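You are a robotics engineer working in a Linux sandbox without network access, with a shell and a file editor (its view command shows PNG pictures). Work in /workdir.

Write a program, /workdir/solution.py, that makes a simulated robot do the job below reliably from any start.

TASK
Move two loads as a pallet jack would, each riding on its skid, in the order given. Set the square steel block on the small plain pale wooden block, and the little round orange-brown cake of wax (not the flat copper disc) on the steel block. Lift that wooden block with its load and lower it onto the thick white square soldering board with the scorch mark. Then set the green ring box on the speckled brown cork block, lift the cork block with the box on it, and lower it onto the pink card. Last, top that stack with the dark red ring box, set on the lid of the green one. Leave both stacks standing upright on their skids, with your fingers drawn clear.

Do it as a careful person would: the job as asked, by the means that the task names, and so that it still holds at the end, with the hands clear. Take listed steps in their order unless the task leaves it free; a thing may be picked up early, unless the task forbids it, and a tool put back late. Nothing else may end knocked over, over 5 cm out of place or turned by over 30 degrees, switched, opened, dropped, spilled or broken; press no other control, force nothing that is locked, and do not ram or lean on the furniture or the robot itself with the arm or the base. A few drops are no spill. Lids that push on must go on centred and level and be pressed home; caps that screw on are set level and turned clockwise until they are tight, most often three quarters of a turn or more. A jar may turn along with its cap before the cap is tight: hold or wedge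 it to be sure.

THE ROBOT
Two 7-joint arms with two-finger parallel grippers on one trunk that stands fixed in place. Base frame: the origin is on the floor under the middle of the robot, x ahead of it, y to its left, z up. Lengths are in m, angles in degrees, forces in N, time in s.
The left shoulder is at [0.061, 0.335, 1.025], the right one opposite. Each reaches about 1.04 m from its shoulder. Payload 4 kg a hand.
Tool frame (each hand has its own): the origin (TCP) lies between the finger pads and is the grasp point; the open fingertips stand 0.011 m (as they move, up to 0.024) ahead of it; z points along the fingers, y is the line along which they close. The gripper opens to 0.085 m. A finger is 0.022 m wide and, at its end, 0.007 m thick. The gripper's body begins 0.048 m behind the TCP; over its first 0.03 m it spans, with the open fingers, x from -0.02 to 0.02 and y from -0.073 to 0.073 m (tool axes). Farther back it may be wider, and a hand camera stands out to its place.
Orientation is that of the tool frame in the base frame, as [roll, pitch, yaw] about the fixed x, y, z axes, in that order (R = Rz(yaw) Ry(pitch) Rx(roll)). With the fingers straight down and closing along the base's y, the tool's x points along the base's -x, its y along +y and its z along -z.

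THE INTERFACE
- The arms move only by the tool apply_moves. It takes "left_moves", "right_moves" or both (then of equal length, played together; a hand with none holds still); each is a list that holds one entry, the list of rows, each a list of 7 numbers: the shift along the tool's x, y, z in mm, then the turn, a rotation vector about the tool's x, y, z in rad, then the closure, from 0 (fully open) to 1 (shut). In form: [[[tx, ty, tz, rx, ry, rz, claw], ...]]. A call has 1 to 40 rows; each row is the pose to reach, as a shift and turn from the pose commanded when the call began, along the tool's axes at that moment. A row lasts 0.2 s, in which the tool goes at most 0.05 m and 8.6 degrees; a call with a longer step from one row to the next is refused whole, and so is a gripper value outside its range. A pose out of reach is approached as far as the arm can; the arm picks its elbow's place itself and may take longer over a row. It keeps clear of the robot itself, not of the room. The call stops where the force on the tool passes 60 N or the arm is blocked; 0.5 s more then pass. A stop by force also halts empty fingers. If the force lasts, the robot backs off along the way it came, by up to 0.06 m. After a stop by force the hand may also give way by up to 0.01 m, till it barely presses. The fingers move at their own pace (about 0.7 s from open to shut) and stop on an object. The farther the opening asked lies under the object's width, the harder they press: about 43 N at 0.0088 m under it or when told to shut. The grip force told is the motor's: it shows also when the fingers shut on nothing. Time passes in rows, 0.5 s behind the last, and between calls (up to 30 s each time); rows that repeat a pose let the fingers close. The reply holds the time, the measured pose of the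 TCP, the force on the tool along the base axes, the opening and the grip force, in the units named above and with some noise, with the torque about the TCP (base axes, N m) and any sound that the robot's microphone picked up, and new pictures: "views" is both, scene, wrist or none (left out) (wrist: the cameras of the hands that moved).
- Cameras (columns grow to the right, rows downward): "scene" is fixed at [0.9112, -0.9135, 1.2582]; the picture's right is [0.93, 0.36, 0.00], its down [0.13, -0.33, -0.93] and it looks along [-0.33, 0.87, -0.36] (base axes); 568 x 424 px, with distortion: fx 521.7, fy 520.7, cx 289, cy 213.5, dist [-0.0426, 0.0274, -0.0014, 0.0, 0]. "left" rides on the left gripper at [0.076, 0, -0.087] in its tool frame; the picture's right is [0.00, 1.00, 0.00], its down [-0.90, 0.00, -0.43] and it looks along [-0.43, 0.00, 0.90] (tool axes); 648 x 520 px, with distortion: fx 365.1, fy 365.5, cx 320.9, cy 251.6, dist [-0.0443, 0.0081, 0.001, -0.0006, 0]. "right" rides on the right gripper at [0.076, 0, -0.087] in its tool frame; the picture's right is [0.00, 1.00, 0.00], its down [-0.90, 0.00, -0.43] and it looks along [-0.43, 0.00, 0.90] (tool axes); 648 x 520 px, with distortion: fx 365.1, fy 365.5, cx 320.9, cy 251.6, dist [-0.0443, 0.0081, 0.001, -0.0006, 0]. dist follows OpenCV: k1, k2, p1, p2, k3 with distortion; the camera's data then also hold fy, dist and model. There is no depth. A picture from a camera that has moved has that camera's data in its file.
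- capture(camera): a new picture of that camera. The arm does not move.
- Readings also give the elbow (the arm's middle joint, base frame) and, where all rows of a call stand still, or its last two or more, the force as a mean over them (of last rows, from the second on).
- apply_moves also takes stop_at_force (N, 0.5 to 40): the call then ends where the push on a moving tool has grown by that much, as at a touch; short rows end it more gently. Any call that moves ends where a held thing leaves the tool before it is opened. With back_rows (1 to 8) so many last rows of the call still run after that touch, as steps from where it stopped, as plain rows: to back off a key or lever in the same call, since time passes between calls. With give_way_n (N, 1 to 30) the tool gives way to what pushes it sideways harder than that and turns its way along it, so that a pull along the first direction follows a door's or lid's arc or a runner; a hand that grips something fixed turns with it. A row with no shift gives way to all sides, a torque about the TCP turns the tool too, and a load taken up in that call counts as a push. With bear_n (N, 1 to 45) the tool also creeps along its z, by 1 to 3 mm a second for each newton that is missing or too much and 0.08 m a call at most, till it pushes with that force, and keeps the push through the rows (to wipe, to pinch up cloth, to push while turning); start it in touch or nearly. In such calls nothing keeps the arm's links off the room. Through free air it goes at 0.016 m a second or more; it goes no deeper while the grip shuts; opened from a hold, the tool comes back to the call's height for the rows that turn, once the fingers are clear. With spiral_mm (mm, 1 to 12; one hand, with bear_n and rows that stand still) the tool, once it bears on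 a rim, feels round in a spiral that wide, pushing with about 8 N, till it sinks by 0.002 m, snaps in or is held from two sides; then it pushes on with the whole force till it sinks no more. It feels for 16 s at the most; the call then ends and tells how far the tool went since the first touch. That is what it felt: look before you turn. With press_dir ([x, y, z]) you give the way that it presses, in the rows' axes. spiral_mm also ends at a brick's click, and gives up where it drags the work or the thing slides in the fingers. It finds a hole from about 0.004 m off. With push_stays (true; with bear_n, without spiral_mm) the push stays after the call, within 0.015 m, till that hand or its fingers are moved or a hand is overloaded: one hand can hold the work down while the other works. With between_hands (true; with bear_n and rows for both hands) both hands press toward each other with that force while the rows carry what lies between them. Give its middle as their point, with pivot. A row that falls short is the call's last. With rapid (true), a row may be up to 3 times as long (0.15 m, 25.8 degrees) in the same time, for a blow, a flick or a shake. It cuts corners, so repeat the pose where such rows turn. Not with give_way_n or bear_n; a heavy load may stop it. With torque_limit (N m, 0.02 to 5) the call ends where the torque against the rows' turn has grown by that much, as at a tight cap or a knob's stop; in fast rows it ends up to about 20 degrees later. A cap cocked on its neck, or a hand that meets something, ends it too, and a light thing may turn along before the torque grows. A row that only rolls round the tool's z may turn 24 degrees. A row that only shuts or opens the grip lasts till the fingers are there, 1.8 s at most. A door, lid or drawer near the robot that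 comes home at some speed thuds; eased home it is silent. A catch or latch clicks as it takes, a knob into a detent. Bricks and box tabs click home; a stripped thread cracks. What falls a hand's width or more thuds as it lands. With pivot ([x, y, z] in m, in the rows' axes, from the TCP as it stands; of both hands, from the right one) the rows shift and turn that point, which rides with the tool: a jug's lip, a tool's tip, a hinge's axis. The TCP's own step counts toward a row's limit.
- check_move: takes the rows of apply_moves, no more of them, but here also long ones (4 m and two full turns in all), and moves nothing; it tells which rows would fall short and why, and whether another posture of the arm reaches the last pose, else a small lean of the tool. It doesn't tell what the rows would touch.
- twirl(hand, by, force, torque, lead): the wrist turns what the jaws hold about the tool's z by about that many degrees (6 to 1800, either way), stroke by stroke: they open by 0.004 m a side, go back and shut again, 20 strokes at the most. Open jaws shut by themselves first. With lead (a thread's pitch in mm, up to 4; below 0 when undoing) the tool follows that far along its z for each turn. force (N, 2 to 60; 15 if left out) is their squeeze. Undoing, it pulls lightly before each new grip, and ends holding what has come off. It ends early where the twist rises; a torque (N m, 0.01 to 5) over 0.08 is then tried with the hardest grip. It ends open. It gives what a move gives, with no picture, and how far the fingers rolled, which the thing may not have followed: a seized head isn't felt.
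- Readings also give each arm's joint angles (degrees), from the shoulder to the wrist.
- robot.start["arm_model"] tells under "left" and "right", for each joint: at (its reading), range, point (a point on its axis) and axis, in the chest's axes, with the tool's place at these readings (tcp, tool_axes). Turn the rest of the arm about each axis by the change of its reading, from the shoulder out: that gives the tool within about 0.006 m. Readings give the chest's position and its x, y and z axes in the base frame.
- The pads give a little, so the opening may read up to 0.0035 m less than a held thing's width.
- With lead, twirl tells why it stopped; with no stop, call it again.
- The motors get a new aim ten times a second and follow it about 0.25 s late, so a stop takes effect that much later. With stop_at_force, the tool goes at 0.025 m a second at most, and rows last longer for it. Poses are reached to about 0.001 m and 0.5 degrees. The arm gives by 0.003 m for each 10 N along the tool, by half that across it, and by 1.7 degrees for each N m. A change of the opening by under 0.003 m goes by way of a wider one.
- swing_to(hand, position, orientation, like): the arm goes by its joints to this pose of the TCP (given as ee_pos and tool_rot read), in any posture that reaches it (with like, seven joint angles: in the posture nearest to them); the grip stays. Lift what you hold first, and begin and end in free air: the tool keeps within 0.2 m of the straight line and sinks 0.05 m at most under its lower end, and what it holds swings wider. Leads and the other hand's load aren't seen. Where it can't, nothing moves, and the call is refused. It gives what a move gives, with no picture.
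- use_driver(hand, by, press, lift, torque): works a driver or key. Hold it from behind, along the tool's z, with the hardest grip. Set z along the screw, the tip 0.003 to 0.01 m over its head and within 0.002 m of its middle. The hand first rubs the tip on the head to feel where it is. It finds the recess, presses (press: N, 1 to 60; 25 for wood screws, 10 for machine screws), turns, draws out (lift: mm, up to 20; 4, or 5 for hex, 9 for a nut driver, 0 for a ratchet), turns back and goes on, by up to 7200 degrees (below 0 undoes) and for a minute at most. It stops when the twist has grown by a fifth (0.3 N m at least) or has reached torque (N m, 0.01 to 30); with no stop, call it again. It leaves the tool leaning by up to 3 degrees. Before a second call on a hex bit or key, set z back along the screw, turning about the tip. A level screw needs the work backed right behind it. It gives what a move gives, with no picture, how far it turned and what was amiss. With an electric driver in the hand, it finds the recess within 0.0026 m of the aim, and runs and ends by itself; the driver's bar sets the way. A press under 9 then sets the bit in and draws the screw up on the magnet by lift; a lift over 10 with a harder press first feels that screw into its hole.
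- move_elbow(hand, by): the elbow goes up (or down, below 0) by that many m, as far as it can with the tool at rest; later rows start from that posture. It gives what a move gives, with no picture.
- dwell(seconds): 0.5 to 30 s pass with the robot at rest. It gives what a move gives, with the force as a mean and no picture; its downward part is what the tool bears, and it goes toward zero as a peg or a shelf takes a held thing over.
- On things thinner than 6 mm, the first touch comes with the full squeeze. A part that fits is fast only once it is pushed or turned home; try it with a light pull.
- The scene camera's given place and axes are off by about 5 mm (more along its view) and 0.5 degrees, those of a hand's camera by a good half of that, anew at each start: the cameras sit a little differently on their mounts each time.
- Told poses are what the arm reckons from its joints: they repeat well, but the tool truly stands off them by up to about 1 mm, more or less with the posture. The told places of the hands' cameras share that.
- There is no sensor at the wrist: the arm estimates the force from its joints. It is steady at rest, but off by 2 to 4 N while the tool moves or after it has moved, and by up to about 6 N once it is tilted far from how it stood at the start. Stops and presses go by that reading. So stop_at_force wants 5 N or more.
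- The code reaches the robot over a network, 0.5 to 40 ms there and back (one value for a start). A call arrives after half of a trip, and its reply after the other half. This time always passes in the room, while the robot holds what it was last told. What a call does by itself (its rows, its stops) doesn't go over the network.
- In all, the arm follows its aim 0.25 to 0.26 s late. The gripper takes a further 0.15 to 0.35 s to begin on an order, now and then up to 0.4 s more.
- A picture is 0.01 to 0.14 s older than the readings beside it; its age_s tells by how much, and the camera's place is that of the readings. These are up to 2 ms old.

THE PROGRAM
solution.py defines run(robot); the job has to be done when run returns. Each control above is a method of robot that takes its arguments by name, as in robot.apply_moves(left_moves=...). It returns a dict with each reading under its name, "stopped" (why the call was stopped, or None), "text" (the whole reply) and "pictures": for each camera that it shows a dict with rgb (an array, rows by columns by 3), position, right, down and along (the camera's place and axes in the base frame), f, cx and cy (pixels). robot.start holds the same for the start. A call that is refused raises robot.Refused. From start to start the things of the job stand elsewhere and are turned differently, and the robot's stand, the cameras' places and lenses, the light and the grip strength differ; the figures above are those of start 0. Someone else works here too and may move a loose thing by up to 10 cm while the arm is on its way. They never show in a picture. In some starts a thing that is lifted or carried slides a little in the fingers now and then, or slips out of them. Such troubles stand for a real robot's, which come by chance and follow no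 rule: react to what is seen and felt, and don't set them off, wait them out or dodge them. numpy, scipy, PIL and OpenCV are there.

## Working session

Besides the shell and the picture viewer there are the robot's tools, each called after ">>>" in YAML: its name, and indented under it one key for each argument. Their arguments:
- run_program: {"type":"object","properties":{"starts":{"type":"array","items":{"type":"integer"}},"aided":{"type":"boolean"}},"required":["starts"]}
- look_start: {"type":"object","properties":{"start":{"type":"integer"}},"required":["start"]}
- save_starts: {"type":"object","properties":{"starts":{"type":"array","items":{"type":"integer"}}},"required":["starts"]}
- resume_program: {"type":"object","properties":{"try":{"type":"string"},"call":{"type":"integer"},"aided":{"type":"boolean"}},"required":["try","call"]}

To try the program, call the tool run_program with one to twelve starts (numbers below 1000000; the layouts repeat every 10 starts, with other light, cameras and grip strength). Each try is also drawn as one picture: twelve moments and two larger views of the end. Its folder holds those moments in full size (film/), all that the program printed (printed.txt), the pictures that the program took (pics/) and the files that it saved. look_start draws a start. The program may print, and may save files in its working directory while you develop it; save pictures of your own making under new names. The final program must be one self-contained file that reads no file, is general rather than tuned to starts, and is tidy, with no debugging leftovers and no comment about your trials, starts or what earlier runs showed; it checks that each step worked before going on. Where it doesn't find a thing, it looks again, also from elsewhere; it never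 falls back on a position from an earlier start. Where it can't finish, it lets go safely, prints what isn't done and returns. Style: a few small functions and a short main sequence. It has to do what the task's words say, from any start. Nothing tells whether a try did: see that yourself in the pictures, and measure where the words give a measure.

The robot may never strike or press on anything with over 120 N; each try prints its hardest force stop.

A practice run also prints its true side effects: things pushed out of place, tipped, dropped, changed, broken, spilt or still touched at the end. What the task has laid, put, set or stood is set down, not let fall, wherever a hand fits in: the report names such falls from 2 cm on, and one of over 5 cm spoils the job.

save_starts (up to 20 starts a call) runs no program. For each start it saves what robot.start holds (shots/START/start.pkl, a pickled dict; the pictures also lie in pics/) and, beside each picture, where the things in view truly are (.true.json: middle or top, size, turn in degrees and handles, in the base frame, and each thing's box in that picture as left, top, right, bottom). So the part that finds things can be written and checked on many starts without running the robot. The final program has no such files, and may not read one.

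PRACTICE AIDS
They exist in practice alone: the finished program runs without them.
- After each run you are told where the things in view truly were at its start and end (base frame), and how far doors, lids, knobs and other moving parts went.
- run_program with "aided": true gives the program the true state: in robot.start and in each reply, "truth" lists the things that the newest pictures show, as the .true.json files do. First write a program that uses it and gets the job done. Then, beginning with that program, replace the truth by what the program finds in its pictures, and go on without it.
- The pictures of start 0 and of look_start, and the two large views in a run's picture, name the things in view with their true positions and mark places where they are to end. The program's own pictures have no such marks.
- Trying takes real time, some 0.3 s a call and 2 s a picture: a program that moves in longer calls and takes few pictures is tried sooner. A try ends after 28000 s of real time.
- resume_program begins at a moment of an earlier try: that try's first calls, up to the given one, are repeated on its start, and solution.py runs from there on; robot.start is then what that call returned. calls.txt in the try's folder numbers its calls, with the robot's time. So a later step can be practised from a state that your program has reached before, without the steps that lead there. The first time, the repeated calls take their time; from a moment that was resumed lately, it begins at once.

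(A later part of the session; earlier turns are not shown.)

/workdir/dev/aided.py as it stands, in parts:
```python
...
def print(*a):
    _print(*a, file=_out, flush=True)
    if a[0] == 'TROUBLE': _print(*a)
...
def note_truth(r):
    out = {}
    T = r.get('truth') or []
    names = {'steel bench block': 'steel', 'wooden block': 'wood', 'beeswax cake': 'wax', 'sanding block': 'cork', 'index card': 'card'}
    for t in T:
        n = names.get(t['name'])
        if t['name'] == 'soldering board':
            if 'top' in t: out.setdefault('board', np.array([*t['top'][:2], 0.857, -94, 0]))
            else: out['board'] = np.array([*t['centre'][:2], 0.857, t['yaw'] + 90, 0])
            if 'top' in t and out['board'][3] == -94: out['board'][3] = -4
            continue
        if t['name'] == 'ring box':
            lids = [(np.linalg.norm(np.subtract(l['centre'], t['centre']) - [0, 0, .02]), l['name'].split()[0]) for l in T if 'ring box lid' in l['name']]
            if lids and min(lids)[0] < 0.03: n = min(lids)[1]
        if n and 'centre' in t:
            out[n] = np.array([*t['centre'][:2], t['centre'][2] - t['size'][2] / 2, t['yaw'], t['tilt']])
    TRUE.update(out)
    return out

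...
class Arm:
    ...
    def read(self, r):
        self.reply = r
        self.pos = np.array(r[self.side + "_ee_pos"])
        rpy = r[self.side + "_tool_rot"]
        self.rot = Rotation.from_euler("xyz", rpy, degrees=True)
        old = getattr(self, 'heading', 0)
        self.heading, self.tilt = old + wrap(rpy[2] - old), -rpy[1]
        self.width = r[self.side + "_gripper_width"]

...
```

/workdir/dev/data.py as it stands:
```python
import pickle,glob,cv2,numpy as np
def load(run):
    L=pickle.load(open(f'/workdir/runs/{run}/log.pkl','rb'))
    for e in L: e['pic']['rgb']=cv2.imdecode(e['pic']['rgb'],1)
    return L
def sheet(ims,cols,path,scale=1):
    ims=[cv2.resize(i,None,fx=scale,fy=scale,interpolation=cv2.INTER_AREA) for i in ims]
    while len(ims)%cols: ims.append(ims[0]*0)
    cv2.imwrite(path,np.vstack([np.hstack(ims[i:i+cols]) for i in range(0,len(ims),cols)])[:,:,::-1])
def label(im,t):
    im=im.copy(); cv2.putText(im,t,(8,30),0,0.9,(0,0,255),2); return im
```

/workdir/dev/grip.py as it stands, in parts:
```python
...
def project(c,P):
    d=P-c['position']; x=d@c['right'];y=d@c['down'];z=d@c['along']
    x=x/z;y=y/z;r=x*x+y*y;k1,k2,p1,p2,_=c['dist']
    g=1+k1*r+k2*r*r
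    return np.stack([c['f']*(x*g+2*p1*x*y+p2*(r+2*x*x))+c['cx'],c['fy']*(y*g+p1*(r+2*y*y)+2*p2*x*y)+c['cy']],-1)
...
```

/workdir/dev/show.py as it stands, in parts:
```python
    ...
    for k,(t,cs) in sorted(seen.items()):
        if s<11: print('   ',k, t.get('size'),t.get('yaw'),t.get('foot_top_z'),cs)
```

View /workdir/dev/a.png

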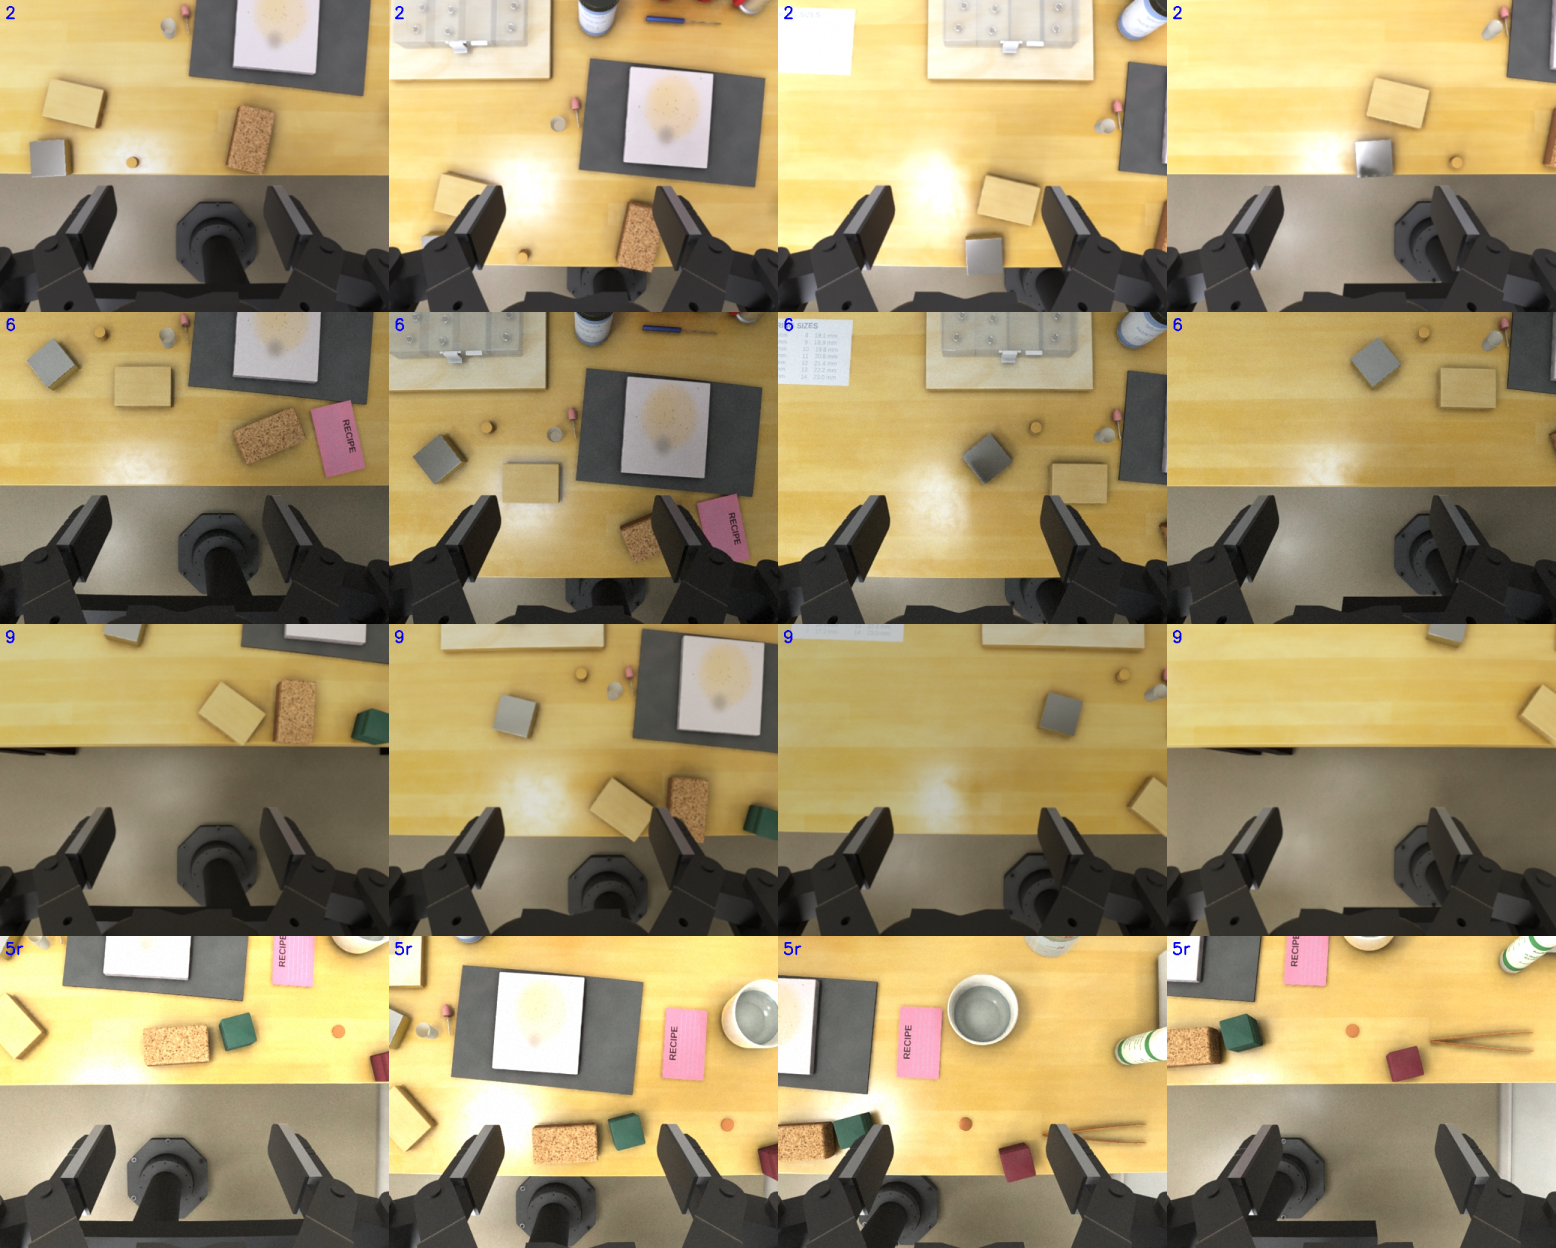

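View /workdir/dev/b.png

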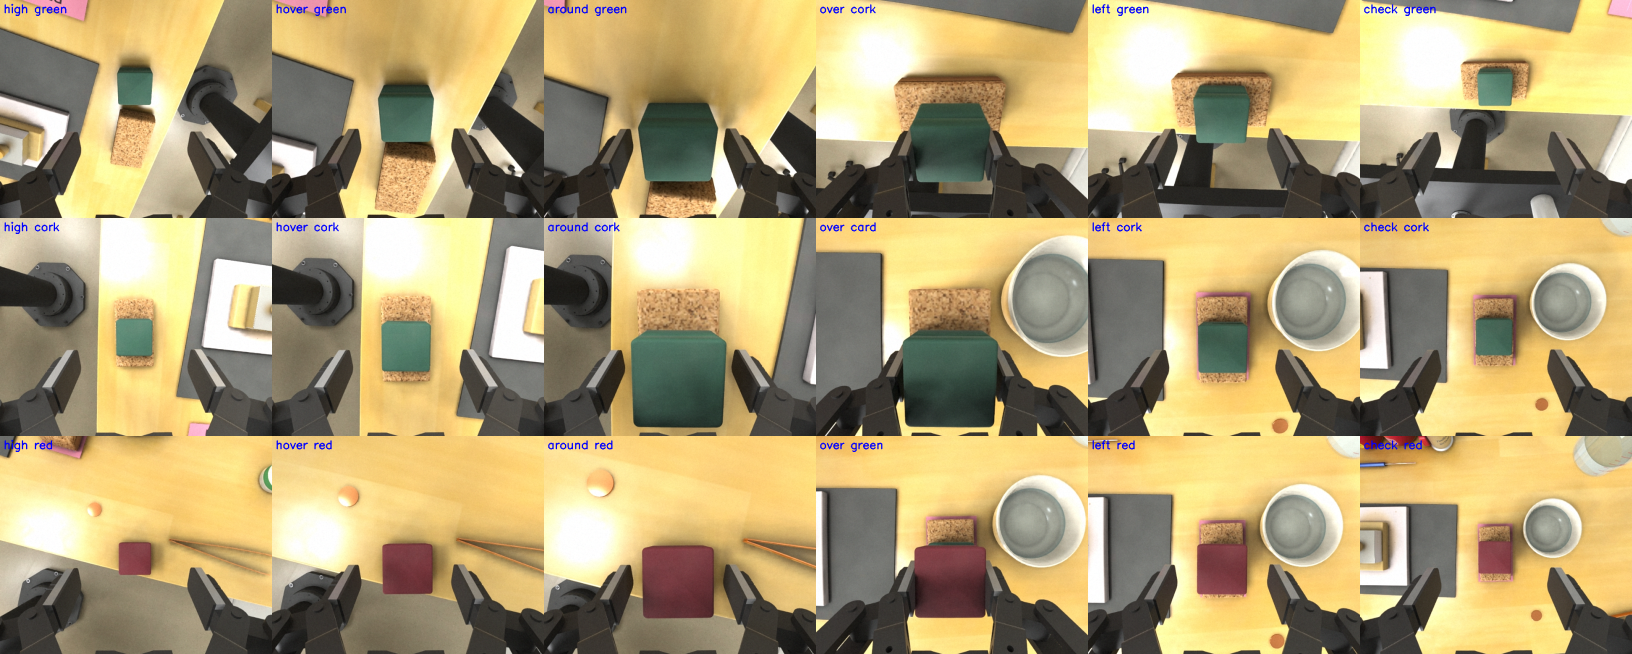

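```bash
cd /workdir/dev; cat > percept.py <<'E'
import cv2
import numpy as np
from scipy.spatial.transform import Rotation

BENCH = 0.853
SIZE = {"board": (0.17, 0.15, 0.011), "card": (0.127, 0.076, 0.002), "wood": (0.1, 0.07, 0.016),
        "cork": (0.11, 0.062, 0.03), "steel": (0.064, 0.064, 0.019), "wax": (0.02, 0.02, 0.014),
        "green": (0.05, 0.05, 0.036), "red": (0.05, 0.05, 0.036)}

def tip(width):
    return np.sqrt(0.0575 ** 2 - (width / 2 - 0.0057) ** 2) - 0.033

def hand_parts(width):
    y, z = width / 2, tip(width)
    prisms = [((-0.012, 0.012), [(y, z), (y + 0.013, z), (y + 0.014, z - 0.04), (y, z - 0.04)]),
              ((-0.02, 0.02), [(y, z - 0.037), (y + 0.03, z - 0.04), (0.073, -0.09), (0.004, -0.075)]),
              ((-0.02, 0.02), [(0, -0.054), (0.02, -0.054), (0.04, -0.1), (0, -0.1)])]
    return [np.array([(x, s * a, b) for x in xs for a, b in quad]) for xs, quad in prisms for s in (1, -1)]

def outline(name, n=12):
    L, W, _ = SIZE[name]
    if name == "wax":
        a = np.arange(3 * n) * 2 * np.pi / (3 * n)
        normal = np.c_[np.cos(a), np.sin(a), 0 * a]
        return normal * L / 2, normal
    normal = np.repeat([[1., 0, 0], [0, 1, 0], [-1, 0, 0], [0, -1, 0]], n, axis=0)
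    along = np.tile(np.linspace(-0.85, 0.85, n), 4)[:, None] * np.cross([0, 0, 1], normal)
    return (normal + along) * [L / 2, W / 2, 0], normal

def placed(points, poses):
    poses = np.asarray(poses, float)
    a = np.radians(poses[..., 3:4])
    x, y, z = points.T
    return np.stack([x * np.cos(a) - y * np.sin(a), x * np.sin(a) + y * np.cos(a), z + 0 * a], -1) + poses[..., None, :3]

def edge_field(rgb):
    smooth = cv2.GaussianBlur(np.log(rgb.astype(np.float32) + 40), None, 1.2)
    gx, gy = cv2.Sobel(smooth, -1, 1, 0, scale=1 / 8), cv2.Sobel(smooth, -1, 0, 1, scale=1 / 8)
    xx, yy, xy = (gx * gx).sum(2), (gy * gy).sum(2), (gx * gy).sum(2)
    floor = 4 * np.median(xx + yy) + 0.012 ** 2
    peak = cv2.dilate(xx + yy, np.ones((5, 5))) + floor
    return np.dstack([xx - yy, 2 * xy]) / peak[..., None]

class View:
    def __init__(self, pic, pos, rot, width, offset=np.zeros(3)):
        K = np.array([[pic["f"], 0, pic["cx"]], [0, pic["fy"], pic["cy"]], [0, 0, 1]])
        self.rgb = cv2.undistort(pic["rgb"], K, np.array(pic["dist"], float))
        self.matrix = K @ np.array([pic["right"], pic["down"], pic["along"]])
        self.eye = pic["position"] + rot.apply(offset)
        self.edges = edge_field(self.rgb)
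        self.pos, self.rot, self.width = pos, rot, width
        self.clear = self.blank(np.ones(self.rgb.shape[:2], np.float32), [rot.apply(p) + pos for p in hand_parts(width)])

    def project(self, points):
        q = (points - self.eye) @ self.matrix.T
        return q[..., :2] / np.maximum(q[..., 2:], 0.005)

    def blank(self, mask, solids):
        mask = mask.copy()
        for corners in solids:
            cv2.fillConvexPoly(mask, cv2.convexHull(self.project(corners).astype(np.int32)), 0)
        return cv2.erode(mask, np.ones((7, 7)), borderValue=0)

    def sample(self, image, points):
        uv = self.project(points).astype(np.float32)
        return cv2.remap(image, uv[..., 0], uv[..., 1], cv2.INTER_LINEAR)

    def along_edges(self, points, tangents):
        d = self.project(points + 0.001 * tangents) - self.project(points)
        a = 2 * np.arctan2(d[..., 1], d[..., 0])
        e = self.sample(self.edges, points)
        return -e[..., 0] * np.cos(a) - e[..., 1] * np.sin(a)

def match(name, poses, view, mask):
    rim, normal = outline(name)
    foot = placed(rim, poses)
    tangent = placed(rim + np.cross([0, 0, 1], normal), poses) - foot
    facing = ((placed(rim + normal, poses) - foot) * (view.eye - foot)).sum(-1) > 0.01
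    total = weight = 0
    for points, w in ((foot + [0, 0, SIZE[name][2]], 1 - 0.5 * facing), (foot, 0.5 * facing)):
        w = w * view.sample(mask, points)
        total += (w * view.along_edges(points, tangent)).mean(1)
        weight += w.mean(1)
    return total, weight

def climb(score, start, span, rounds=5, n=5):
    best, span = np.array(start, float), np.array(span, float)
    grid = np.stack(np.meshgrid(*[np.linspace(-1, 1, n) if s else [0] for s in span]), -1).reshape(-1, len(span))
    for _ in range(rounds):
        tries = best + grid * span
        values = score(tries)
        best, span = tries[values.argmax()], span / 2
    return best, values.max()
E
cat > cal.py <<'E'
from data import *
from percept import *
from scipy.optimize import minimize
import sys
def mkview(e,off=np.zeros(3)): return View(e['pic'],e['pos'],Rotation.from_euler('xyz',e['rpy'],degrees=True),e['width'],off)
def pad_edges(width):
    y,z=width/2,tip(width); P=[];T=[]
    for s in (1,-1):
        for a,b in [((-0.008,y,z),(0.008,y,z)),((-0.011,y,z-0.004),(-0.011,y,z-0.03)),((0.011,y,z-0.004),(0.011,y,z-0.03)),((0.011,y+0.001,z),(0.011,y+0.006,z))]:
            a=np.array(a)*[1,s,1];b=np.array(b)*[1,s,1]
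            P.append(np.linspace(a,b,10));T.append(np.tile((b-a)/np.linalg.norm(b-a),(10,1)))
    return np.vstack(P),np.vstack(T)
if __name__=='__main__':
  ims=[]
  for run in ['005_start0']+['006_start%d'%s for s in range(1,10)]:
    L=load(run)
    for side in ('left','right'):
        E=[e for e in L if e['side']==side]
        # truth based
        obs=[]
        for e in E:
            t=e['tag'].split()
            if t[0]=='survey' and L.index(e) >8: continue
            names={'survey':['steel','card','board','cork','green','red'],'high':t[1:],'hover':t[1:],'around':t[1:],'check':t[1:]}.get(t[0],[])
            names=[n for n in names if n in e['truth'] and n not in('wax','wood') and (t[0]=='survey' or n!='cork')]
            if names: obs.append((mkview(e),[(n,e['truth'][n][:4]) for n in names],e))
        def f(x):
            tot=0
            for v,ns,e in obs:
                p=e['pic'];K=np.array([[p["f"], 0, p["cx"]], [0, p["fy"], p["cy"]], [0, 0, 1]])
                v.eye=p['position']+v.rot.apply(x[:3]/1000)
                v.matrix=K@Rotation.from_rotvec(x[3:]/250).as_matrix()@np.array([p['right'],p['down'],p['along']])
                for n,q in ns: tot+=match(n,q[None],v,v.clear)[0][0]
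            return -tot/len(obs)+1e-4*(x@x)
        P,T=pad_edges(0.0853)
        vs=[mkview(e) for e in E if e['width']>0.084][:6]
        def g(offs):
            return sum(v.along_edges(v.rot.apply((P[None]-offs[:,None]).reshape(-1,3)).reshape(len(offs),-1,3)+v.pos,v.rot.apply(T)).mean(1) for v in vs)/len(vs)
        o,sc=climb(g,np.zeros(3),[0.006]*3,5,15)
        print(run,side,'finger',np.round(o*1000,1),round(sc,2),flush=True)
        v=mkview(E[1],o); im=v.rgb.copy()
        im[v.clear<0.5]=im[v.clear<0.5]//2+[60,0,0]
        for u in v.project(v.rot.apply(P)+v.pos): cv2.circle(im,tuple(np.round(u).astype(int)),1,(0,255,0),-1)
        ims.append(im[260:])
  sheet(ims[:6],2,'a.png',1.0)
E
sed -i 's/if t\[0\]==.survey. and L.index(e) >8: continue/pass/' cal.py; python3 cal.py
```

```text
005_start0 left finger [ 2.9 -2.  -2.8] 0.38
005_start0 right finger [-0.5 -2.6  4.9] 0.39
006_start1 left finger [ 0.2 -0.4 -3.9] 0.4
006_start1 right finger [ 1.1 -1.6 -0.4] 0.38
006_start2 left finger [ 0.6  1.8 -2.7] 0.44
006_start2 right finger [1.2 0.1 2.5] 0.48
006_start3 left finger [ 0.1 -0.8 -1.8] 0.44
006_start3 right finger [-0.9  4.7 -2.4] 0.41
006_start4 left finger [ 3.6 -0.3  0.9] 0.47
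006_start4 right finger [-2.6 -3.5  6.3] 0.4
006_start5 left finger [-0.5  0.4 -1.1] 0.43
006_start5 right finger [-0.3  0.5  2.4] 0.4
006_start6 left finger [-1.6  3.7 -0.6] 0.45
006_start6 right finger [ 2.7  1.  -1.1] 0.42
006_start7 left finger [-2.6  0.2  5.6] 0.42
006_start7 right finger [-1.   0.5  2. ] 0.43
006_start8 left finger [-4.  -0.3 -2.4] 0.42
006_start8 right finger [-2.3 -0.2  2.1] 0.42
006_start9 left finger [ 1.4  3.9 -4.9] 0.41
006_start9 right finger [-1.3  0.4  0.5] 0.43
```

View /workdir/dev/a.png

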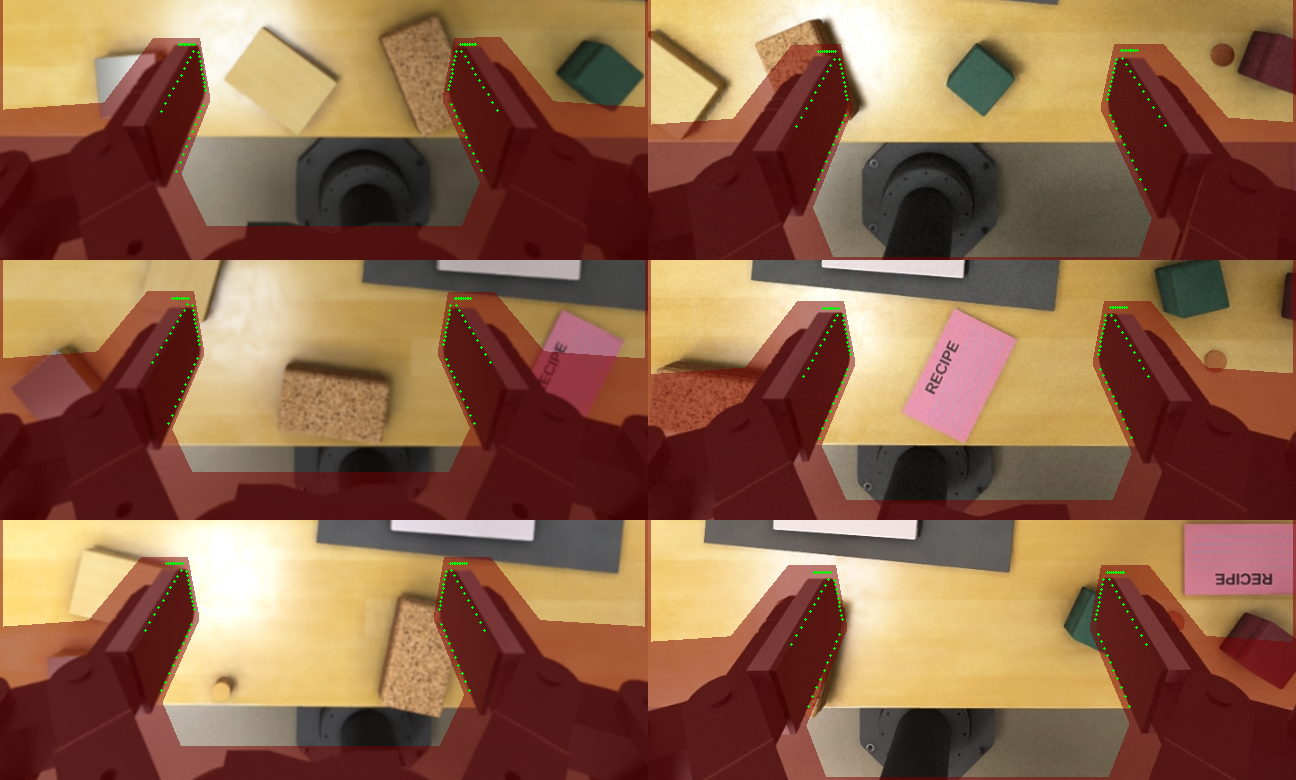

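```bash
cd /workdir/dev; cat > cal2.py <<'E'
from cal import *
out={}
for run in ['005_start0']+['006_start%d'%s for s in range(1,10)]:
    L=load(run)
    for side in ('left','right'):
        E=[e for e in L if e['side']==side]
        obs=[]
        for e in E:
            t=e['tag'].split()
            if t[0]=='survey' and L.index(e)>7: continue
            names={'survey':['steel','card','board','cork','green','red'],'high':t[1:],'hover':t[1:],'around':t[1:],'check':t[1:]}.get(t[0],[])
            names=[{'wood':'steel','cork':'green'}.get(n,n) if t[0]!='survey' else n for n in names]
            names=[n for n in names if n in e['truth'] and n not in('wax','wood')]
            if names: obs.append((mkview(e),[(n,e['truth'][n][:4]) for n in names],e))
        def f(x):
            tot=0
            for v,ns,e in obs:
                p=e['pic'];K=np.array([[p["f"], 0, p["cx"]], [0, p["fy"], p["cy"]], [0, 0, 1]])
                v.eye=p['position']+v.rot.apply(x[:3]/1000)
                v.matrix=K@Rotation.from_rotvec(x[3:]/250).as_matrix()@np.array([p['right'],p['down'],p['along']])
                for n,q in ns: tot+=match(n,q[None],v,v.clear)[0][0]
            return -tot/len(obs)+1e-4*(x@x)
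        P,T=pad_edges(0.0853)
        vs=[mkview(e) for e in E if e['width']>0.084][:6]
        def g(offs):
            return sum(v.along_edges(v.rot.apply((P[None]-offs[:,None]).reshape(-1,3)).reshape(len(offs),-1,3)+v.pos,v.rot.apply(T)).mean(1) for v in vs)/len(vs)
        o,sc=climb(g,np.zeros(3),[0.006]*3,5,15)
        x=np.r_[o*1000,0,0,0]
        for blur in (4,2,0):
            keep=[v.edges for v,_,_ in obs]
            if blur:
                for v,_,_ in obs: v.edges=cv2.GaussianBlur(v.edges,None,blur)
            x=minimize(f,x,method='BFGS',options=dict(eps=0.05,maxiter=12)).x
            for (v,_,_),k in zip(obs,keep): v.edges=k
        out[run,side]=x
        print(run,side,'finger',np.round(o*1000,1),'true',x[:3].round(1),np.degrees(x[3:]/250).round(2),round(f(x),2),flush=True)
pickle.dump(out,open('camtrue.pkl','wb'))
E
time python3 cal2.py
```

```text
Traceback (most recent call last):
  File "/workdir/dev/cal2.py", line 10, in <module>
    if t[0]=='survey' and L.index(e)>7: continue
                          ~~~~~~~^^^
ValueError: The truth value of an array with more than one element is ambiguous. Use a.any() or a.all()

real	0m0.727s
user	0m0.873s
sys	0m0.052s
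```

```bash
cd /workdir/dev; sed -i "s/    for e in L: e\['pic'\]/    for i,e in enumerate(L): e['i']=i; e['pic']/" data.py; sed -i "s/L.index(e)>7/e['i']>7/" cal2.py; time OMP_NUM_THREADS=1 python3 cal2.py
```

```text
005_start0 left finger [ 2.9 -2.  -2.8] true [ 1.8 -2.5 -5. ] [ 0.14 -0.03  0.4 ] -0.97
005_start0 right finger [-0.5 -2.6  4.9] true [ 0.2 -1.4  3.2] [0.14 0.18 0.27] -0.84
006_start1 left finger [ 0.2 -0.4 -3.9] true [ 0.8 -1.1 -4. ] [-0.06  0.04  0.29] -0.73
006_start1 right finger [ 1.1 -1.6 -0.4] true [ 0.8 -1.8 -2.3] [ 0.06 -0.01  0.27] -1.16
006_start2 left finger [ 0.6  1.8 -2.7] true [ 1.2  1.1 -4.2] [-0.08 -0.02  0.21] -0.76
006_start2 right finger [1.2 0.1 2.5] true [ 0.8 -0.1  0.6] [ 0.06  0.03 -0.1 ] -1.01
006_start3 left finger [ 0.1 -0.8 -1.8] true [ 0.1 -0.9 -2.5] [ 0.03 -0.21  0.08] -0.78
006_start3 right finger [-0.9  4.7 -2.4] true [-0.1  3.2 -3.6] [ 0.41 -0.46 -0.18] -1.16
006_start4 left finger [ 3.6 -0.3  0.9] true [ 4.  -0.6 -0.7] [-0.22 -0.05 -0.18] -0.69
006_start4 right finger [-2.6 -3.5  6.3] true [-2.6 -4.5  2.4] [-0.04  0.15  0.5 ] -0.98
006_start5 left finger [-0.5  0.4 -1.1] true [-0.1 -0.3 -2. ] [ 0.03 -0.29 -0.25] -0.76
006_start5 right finger [-0.3  0.5  2.4] true [0.2 0.1 0.9] [ 0.18 -0.17 -0.29] -0.95
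006_start6 left finger [-1.6  3.7 -0.6] true [-1.5  3.6 -2.1] [-0.05  0.01  0.02] -0.84
006_start6 right finger [ 2.7  1.  -1.1] true [ 3.1  1.2 -2.4] [ 0.35  0.08 -0.06] -1.09
006_start7 left finger [-2.6  0.2  5.6] true [-2. -0.  5.] [ 0.23 -0.02  0.28] -0.93
006_start7 right finger [-1.   0.5  2. ] true [-0.7  0.4 -0.1] [ 0.03 -0.16  0.06] -0.94
006_start8 left finger [-4.  -0.3 -2.4] true [-1.9  0.4 -3.6] [0.11 0.16 0.18] -0.94
006_start8 right finger [-2.3 -0.2  2.1] true [-1.8  0.  -0.4] [0.14 0.21 0.16] -0.95
006_start9 left finger [ 1.4  3.9 -4.9] true [ 1.   3.6 -5.3] [0.06 0.08 0.06] -0.79
006_start9 right finger [-1.3  0.4  0.5] true [-0.8 -1.  -2.1] [ 0.31 -0.28  0.25] -0.88
real	2m13.061s
user	2m13.196s
sys	0m1.403s
```

```bash
cd /workdir/dev; cat > cal3.py <<'E'
from cal import *
C=pickle.load(open('camtrue.pkl','rb'))
def trueview(run,e):
    x=C[run,e['side']];v=mkview(e,x[:3]/1000);p=e['pic'];K=np.array([[p["f"], 0, p["cx"]], [0, p["fy"], p["cy"]], [0, 0, 1]])
    v.matrix=K@Rotation.from_rotvec(x[3:]/250).as_matrix()@np.array([p['right'],p['down'],p['along']]); return v
if __name__=='__main__':
  vs=[]
  for run in ['005_start0']+['006_start%d'%s for s in range(1,10)]:
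    L=load(run); vs+=[trueview(run,L[i]) for i in (1,2,5,6)]
  y,z=0.0853/2,tip(0.0853); print(y,z)
  def scan(name,a,b,axis):
    a,b=np.array(a),np.array(b); ds=np.arange(-4,4.1,0.25)/1000; res=[]
    for s in (1,-1):
        P=np.linspace(a,b,10)[None]+ds[:,None,None]*np.eye(3)[axis]; P=P*[1,s,1]; T=(b-a)*[1,s,1]/np.linalg.norm(b-a)
        r=np.array([v.along_edges(v.rot.apply(P.reshape(-1,3)).reshape(P.shape)+v.pos,v.rot.apply(T)).mean(1) for v in vs])
        res.append((round(ds[r.mean(0).argmax()]*1000,2),round(float(r.mean(0).max()),2),round(float(r.max(1).mean()),2),round(float(np.std(ds[r.argmax(1)])*1000),2)))
    print(name,[tuple(map(float,x)) for x in res])
  scan('tip inner (z)',(-0.008,y,z),(0.008,y,z),2)
  scan('far edge (x)',(-0.011,y,z-0.004),(-0.011,y,z-0.03),0)
  scan('near edge (x)',(0.011,y,z-0.004),(0.011,y,z-0.03),0)
  scan('tip side (x)',(0.011,y+0.001,z),(0.011,y+0.006,z),0)
  scan('outer near (y)',(0.011,y+0.0075,z-0.004),(0.011,y+0.0075,z-0.03),1)
  scan('back side (z)',(0.011,y+0.001,z-0.0375),(0.011,y+0.006,z-0.0375),2)
  a,b=np.meshgrid(np.arange(-90,90,.2),np.arange(-60,25,.2)[::-1])
  P=np.dstack([a*0+11,a,b])/1000
  im=np.mean([v.sample(v.rgb,v.rot.apply(P.reshape(-1,3)).reshape(P.shape)+v.pos) for v in vs],0).astype(np.uint8)
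  im=(255*(im/255.)**.6).astype(np.uint8)
  for k in range(-90,91,10):
    for j in range(-60,25,10): cv2.circle(im,((k+90)*5,(25-j)*5),1,(255,0,0) if k and j else (0,0,255),-1)
  cv2.imwrite('a.png',im[:,:,::-1])
E
python3 cal3.py
```

```text
0.04265 0.011056185717785424
tip inner (z) [(-1.25, 0.48, 0.8, 1.26), (-2.0, 0.52, 0.82, 1.21)]
far edge (x) [(0.0, 0.51, 0.82, 1.04), (0.75, 0.55, 0.84, 0.93)]
near edge (x) [(2.25, 0.42, 0.71, 0.78), (2.25, 0.42, 0.68, 0.74)]
tip side (x) [(-3.0, 0.41, 0.62, 2.04), (-3.0, 0.42, 0.64, 1.26)]
outer near (y) [(-1.0, 0.41, 0.71, 0.59), (-0.75, 0.43, 0.72, 0.51)]
back side (z) [(-1.25, 0.22, 0.63, 0.75), (-1.25, 0.29, 0.73, 0.76)]
```

View /workdir/dev/a.png

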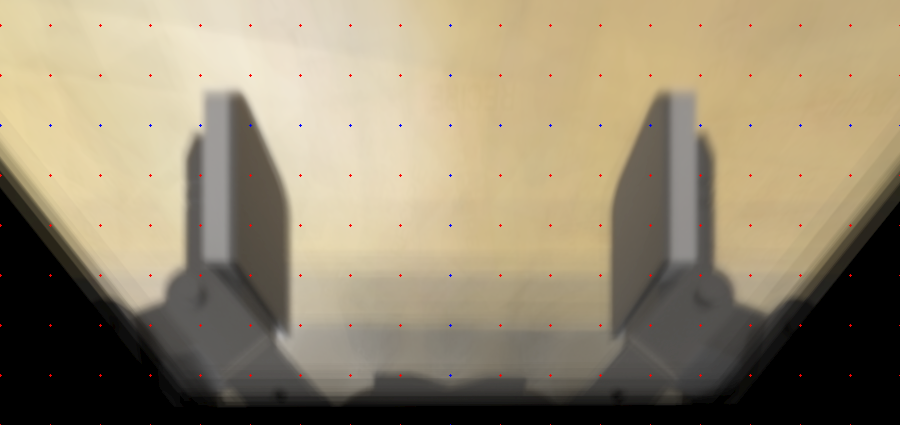

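```bash
cd /workdir/dev; cat > cal4.py <<'E'
from cal3 import *
def pad_edges(width):
    segs=[((-7,0,-1.3),(7,0,-1.3)),((-10.6,0,-6),(-10.6,0,-30)),((11,1.4,-6),(11,1.4,-34)),((11,6.6,-6),(11,6.6,-34)),((11,1,-4.2),(11,6,-4.2)),((11,2,-38.6),(11,6,-38.6))]
    S=np.array(segs)/1000+[0,width/2,tip(width)]
    S=np.vstack([S,S*[1,-1,1]])
    return np.linspace(S[:,0],S[:,1],10).reshape(-1,3),np.tile((S[:,1]-S[:,0])/np.linalg.norm(S[:,1]-S[:,0],axis=1)[:,None],(10,1))
D=[];allv=[]
for run in ['005_start0']+['006_start%d'%s for s in range(1,10)]:
    L=load(run)
    for side,idx in (('left',(0,1,2,3)),('right',(4,5,6,7))):
        vs=[mkview(L[i]) for i in idx]; P,T=pad_edges(np.mean([v.width for v in vs]))
        def g(offs):
            return sum(v.along_edges(v.rot.apply((P[None]-offs[:,None]).reshape(-1,3)).reshape(len(offs),-1,3)+v.pos,v.rot.apply(T)).mean(1) for v in vs)/len(vs)
        o,sc=climb(g,np.zeros(3),[0.008]*3,1,21)
        o,sc=climb(g,o,[0.0012]*3,4,7)
        x=C[run,side]; p=L[idx[0]]['pic']; v=vs[0]
        M=np.array([p['right'],p['down'],p['along']]); d=v.pos-p['position']
        eq=x[:3]-1000*v.rot.inv().apply(M.T@np.cross(x[3:]/250,M@d))
        print(run,side,(o*1000).round(1),eq.round(1),round(sc,2)); D.append(o*1000-eq)
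        allv.append([mkview(L[i],o) for i in idx])
print(np.mean(D,0),np.std(D,0))
vs=sum(allv,[])
P,T=pad_edges(0.0852)
r=np.mean([v.along_edges((v.rot.apply(P)+v.pos)[None],v.rot.apply(T))[0] for v in vs],0).reshape(10,12).mean(0); print(r.round(2))
E
python3 cal4.py
```

```text
005_start0 left [ 1.8 -1.8 -4.8] [ 1.6 -2.2 -5.2] 0.65
005_start0 right [-0.6 -2.6  3.4] [-0.1 -1.7  3. ] 0.61
006_start1 left [ 1.9 -0.5 -5. ] [ 0.9 -1.  -3.9] 0.76
006_start1 right [ 0.9 -1.6 -1.6] [ 0.7 -1.6 -2.4] 0.68
006_start2 left [ 0.6  1.8 -3.8] [ 1.3  1.2 -4.1] 0.71
006_start2 right [1.  0.1 1.6] [ 0.7 -0.2  0.5] 0.69
006_start3 left [-0.1 -0.9 -3. ] [ 0.1 -0.5 -2.6] 0.7
006_start3 right [-1.   4.6 -3.6] [-0.7  4.  -4.1] 0.61
006_start4 left [ 3.1 -0.4  0. ] [ 4.3 -0.6 -0.4] 0.62
006_start4 right [-2.9 -3.5  2.9] [-2.5 -4.5  2.4] 0.59
006_start5 left [-0.8  0.3 -2.6] [-0.1  0.1 -2.1] 0.7
006_start5 right [-0.2  0.3  1.4] [-0.1  0.3  0.6] 0.61
006_start6 left [-1.5  3.8 -1.9] [-1.5  3.6 -2.1] 0.74
006_start6 right [ 2.6  1.  -2.2] [ 2.5  1.  -2.8] 0.78
006_start7 left [-2.7  0.2  4.6] [-2.3  0.2  4.7] 0.68
006_start7 right [-1.2  0.5  0.8] [-0.8  0.7 -0.1] 0.72
006_start8 left [-2.3  0.  -3.5] [-2.1  0.2 -3.8] 0.62
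006_start8 right [-2.4 -0.2  0.7] [-2.  -0.3 -0.6] 0.69
006_start9 left [ 1.3  3.8 -6.4] [ 0.9  3.5 -5.3] 0.7
006_start9 right [-1.2  0.5 -0.7] [-1.2 -0.4 -2.5] 0.73
[-0.18577151  0.18956153  0.34528144] [0.46704674 0.43354418 0.7175664 ]
[0.73 0.75 0.8  0.69 0.37 0.54 0.77 0.78 0.79 0.73 0.55 0.6 ]
```

```bash
cd /workdir/dev; cat > col.py <<'E'
from cal import *
import json,collections,io
R=collections.defaultdict(list)
names={'steel bench block':'steel','wooden block':'wood','beeswax cake':'wax','sanding block':'cork','index card':'card','copper blank':'copper','small cup':'cup','soldering board':'board','polishing point':'point','wooden board':'plank'}
def stats(v,things):
    hsv=cv2.cvtColor(cv2.GaussianBlur(v.rgb,None,1.5).astype(np.float32)/255,cv2.COLOR_RGB2HSV)
    g=np.log(v.rgb[...,1].astype(np.float32)+20)
    tex=cv2.blur(np.abs(cv2.GaussianBlur(g,None,1)-cv2.GaussianBlur(g,None,3)),(9,9))
    ok=(v.clear>0.5)&(hsv[...,0]>25)&(hsv[...,0]<65)&(hsv[...,1]>0.35)&(hsv[...,2]>0.4)
    bench=np.median(hsv[ok],0); bt=np.median(tex[ok]); R['bench'].append([*bench,bt,0,1,1,1])
    for t in things:
        n=names.get(t['name'])
        if t['name']=='ring box':
            lids=[(np.linalg.norm(np.subtract(l['centre'], t['centre']) - [0, 0, .02]), l['name'].split()[0]) for l in things if 'ring box lid' in l['name']]
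            if lids and min(lids)[0] < 0.03: n = min(lids)[1]
        if not n or 'centre' not in t: continue
        g_=np.stack(np.meshgrid(np.linspace(-.27,.27,7),np.linspace(-.27,.27,7),[0]),-1).reshape(-1,3)*t['size']
        P=placed(g_,np.array([[*t['centre'][:2],t['foot_top_z'][1]+(0.012 if n in('red','green') else 0),t['yaw']]]))
        if v.sample(v.clear,P).min()<1: continue
        c=v.sample(hsv,P)[0]; h=np.median((c[:,0]+90)%360-90); s=np.median(c[:,1]); val=np.median(c[:,2]); tx=np.median(v.sample(tex,P))
        R[n].append([h,s,val,tx,h-bench[0],s/bench[1],val/bench[2],tx/bt])
for run in ['005_start0']+['006_start%d'%s for s in range(1,10)]:
    L=load(run)
    for e in L[:9]: stats(mkview(e),e['raw'])
for s in range(10,20):
    st=pickle.load(open(f'../shots/{s}/start.pkl','rb'))
    for side in ('left','right'):
        v=View(st['pictures'][side],np.array(st[side+'_ee_pos']),Rotation.from_euler('xyz',st[side+'_tool_rot'],degrees=True),0.085)
        stats(v,json.load(open(f'../shots/{s}/pics/000_{side}.true.json'))['things'])
np.set_printoptions(suppress=True,precision=2,linewidth=200)
print('h s v tex dh s/ v/ tex/')
for n,r in R.items():
    r=np.array(r); r[:,3]*=100
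    print(n,len(r),' | '.join('%.2f %.2f %.2f'%tuple(np.percentile(r[:,k],[0,50,100])) for k in range(8)))
E
python3 col.py
```

```text
h s v tex dh s/ v/ tex/
bench 110 37.58 41.00 53.74 | 0.41 0.50 0.59 | 0.65 0.82 1.00 | 0.20 0.38 1.10 | 0.00 0.00 0.00 | 1.00 1.00 1.00 | 1.00 1.00 1.00 | 1.00 1.00 1.00
steel 44 15.24 45.15 206.09 | 0.00 0.08 0.19 | 0.27 0.57 1.00 | 0.14 0.27 2.92 | -29.46 3.08 160.09 | 0.01 0.16 0.34 | 0.36 0.69 1.22 | 0.23 0.87 8.31
wood 41 38.77 42.30 52.71 | 0.31 0.42 0.49 | 0.69 0.85 1.00 | 0.19 0.27 0.46 | -2.81 0.30 12.40 | 0.73 0.85 0.92 | 0.92 1.00 1.16 | 0.39 0.82 1.04
green 47 135.54 151.36 169.71 | 0.27 0.33 0.43 | 0.26 0.36 0.51 | 0.29 0.51 0.82 | 96.56 110.19 124.12 | 0.48 0.66 1.04 | 0.33 0.45 0.52 | 0.47 1.13 1.67
cork 31 29.80 31.94 37.66 | 0.38 0.48 0.54 | 0.57 0.77 0.98 | 2.63 3.36 4.26 | -16.08 -9.71 -7.15 | 0.91 0.97 1.06 | 0.74 0.90 1.01 | 4.14 7.95 12.05
wax 46 35.72 39.08 45.10 | 0.49 0.58 0.62 | 0.63 0.80 0.99 | 0.53 2.25 10.51 | -7.21 -2.81 4.34 | 1.05 1.16 1.31 | 0.78 1.00 1.10 | 1.48 6.67 17.22
cup 29 33.81 39.79 122.72 | 0.06 0.21 0.40 | 0.55 0.65 0.84 | 0.94 1.77 4.03 | -6.19 -0.96 74.37 | 0.15 0.42 0.71 | 0.76 0.84 0.98 | 2.77 4.13 11.09
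point 23 19.17 36.11 50.70 | 0.10 0.46 0.55 | 0.31 0.64 0.91 | 1.53 3.76 8.69 | -26.83 -3.99 8.20 | 0.18 0.89 1.07 | 0.42 0.78 1.01 | 2.78 9.66 25.66
board 20 29.79 34.23 60.00 | 0.08 0.20 0.27 | 0.64 0.82 1.00 | 0.16 0.23 0.50 | -10.11 -5.78 18.24 | 0.16 0.39 0.49 | 0.94 1.05 1.19 | 0.31 0.62 0.82
copper 37 21.96 24.90 32.14 | 0.57 0.64 0.70 | 0.46 0.66 0.99 | 2.36 4.00 7.88 | -26.37 -15.65 -7.66 | 1.08 1.25 1.35 | 0.56 0.84 1.03 | 5.60 8.81 24.27
card 37 -34.98 -19.32 -10.74 | 0.21 0.34 0.41 | 0.67 0.85 1.00 | 0.60 0.80 1.35 | -78.35 -59.31 -48.81 | 0.43 0.65 0.74 | 0.87 1.04 1.27 | 0.55 1.91 2.74
red 33 -15.00 -5.50 -1.65 | 0.47 0.54 0.58 | 0.32 0.42 0.55 | 0.54 0.75 1.37 | -63.36 -46.13 -40.21 | 0.96 1.05 1.23 | 0.46 0.55 0.61 | 0.91 1.94 2.55
```

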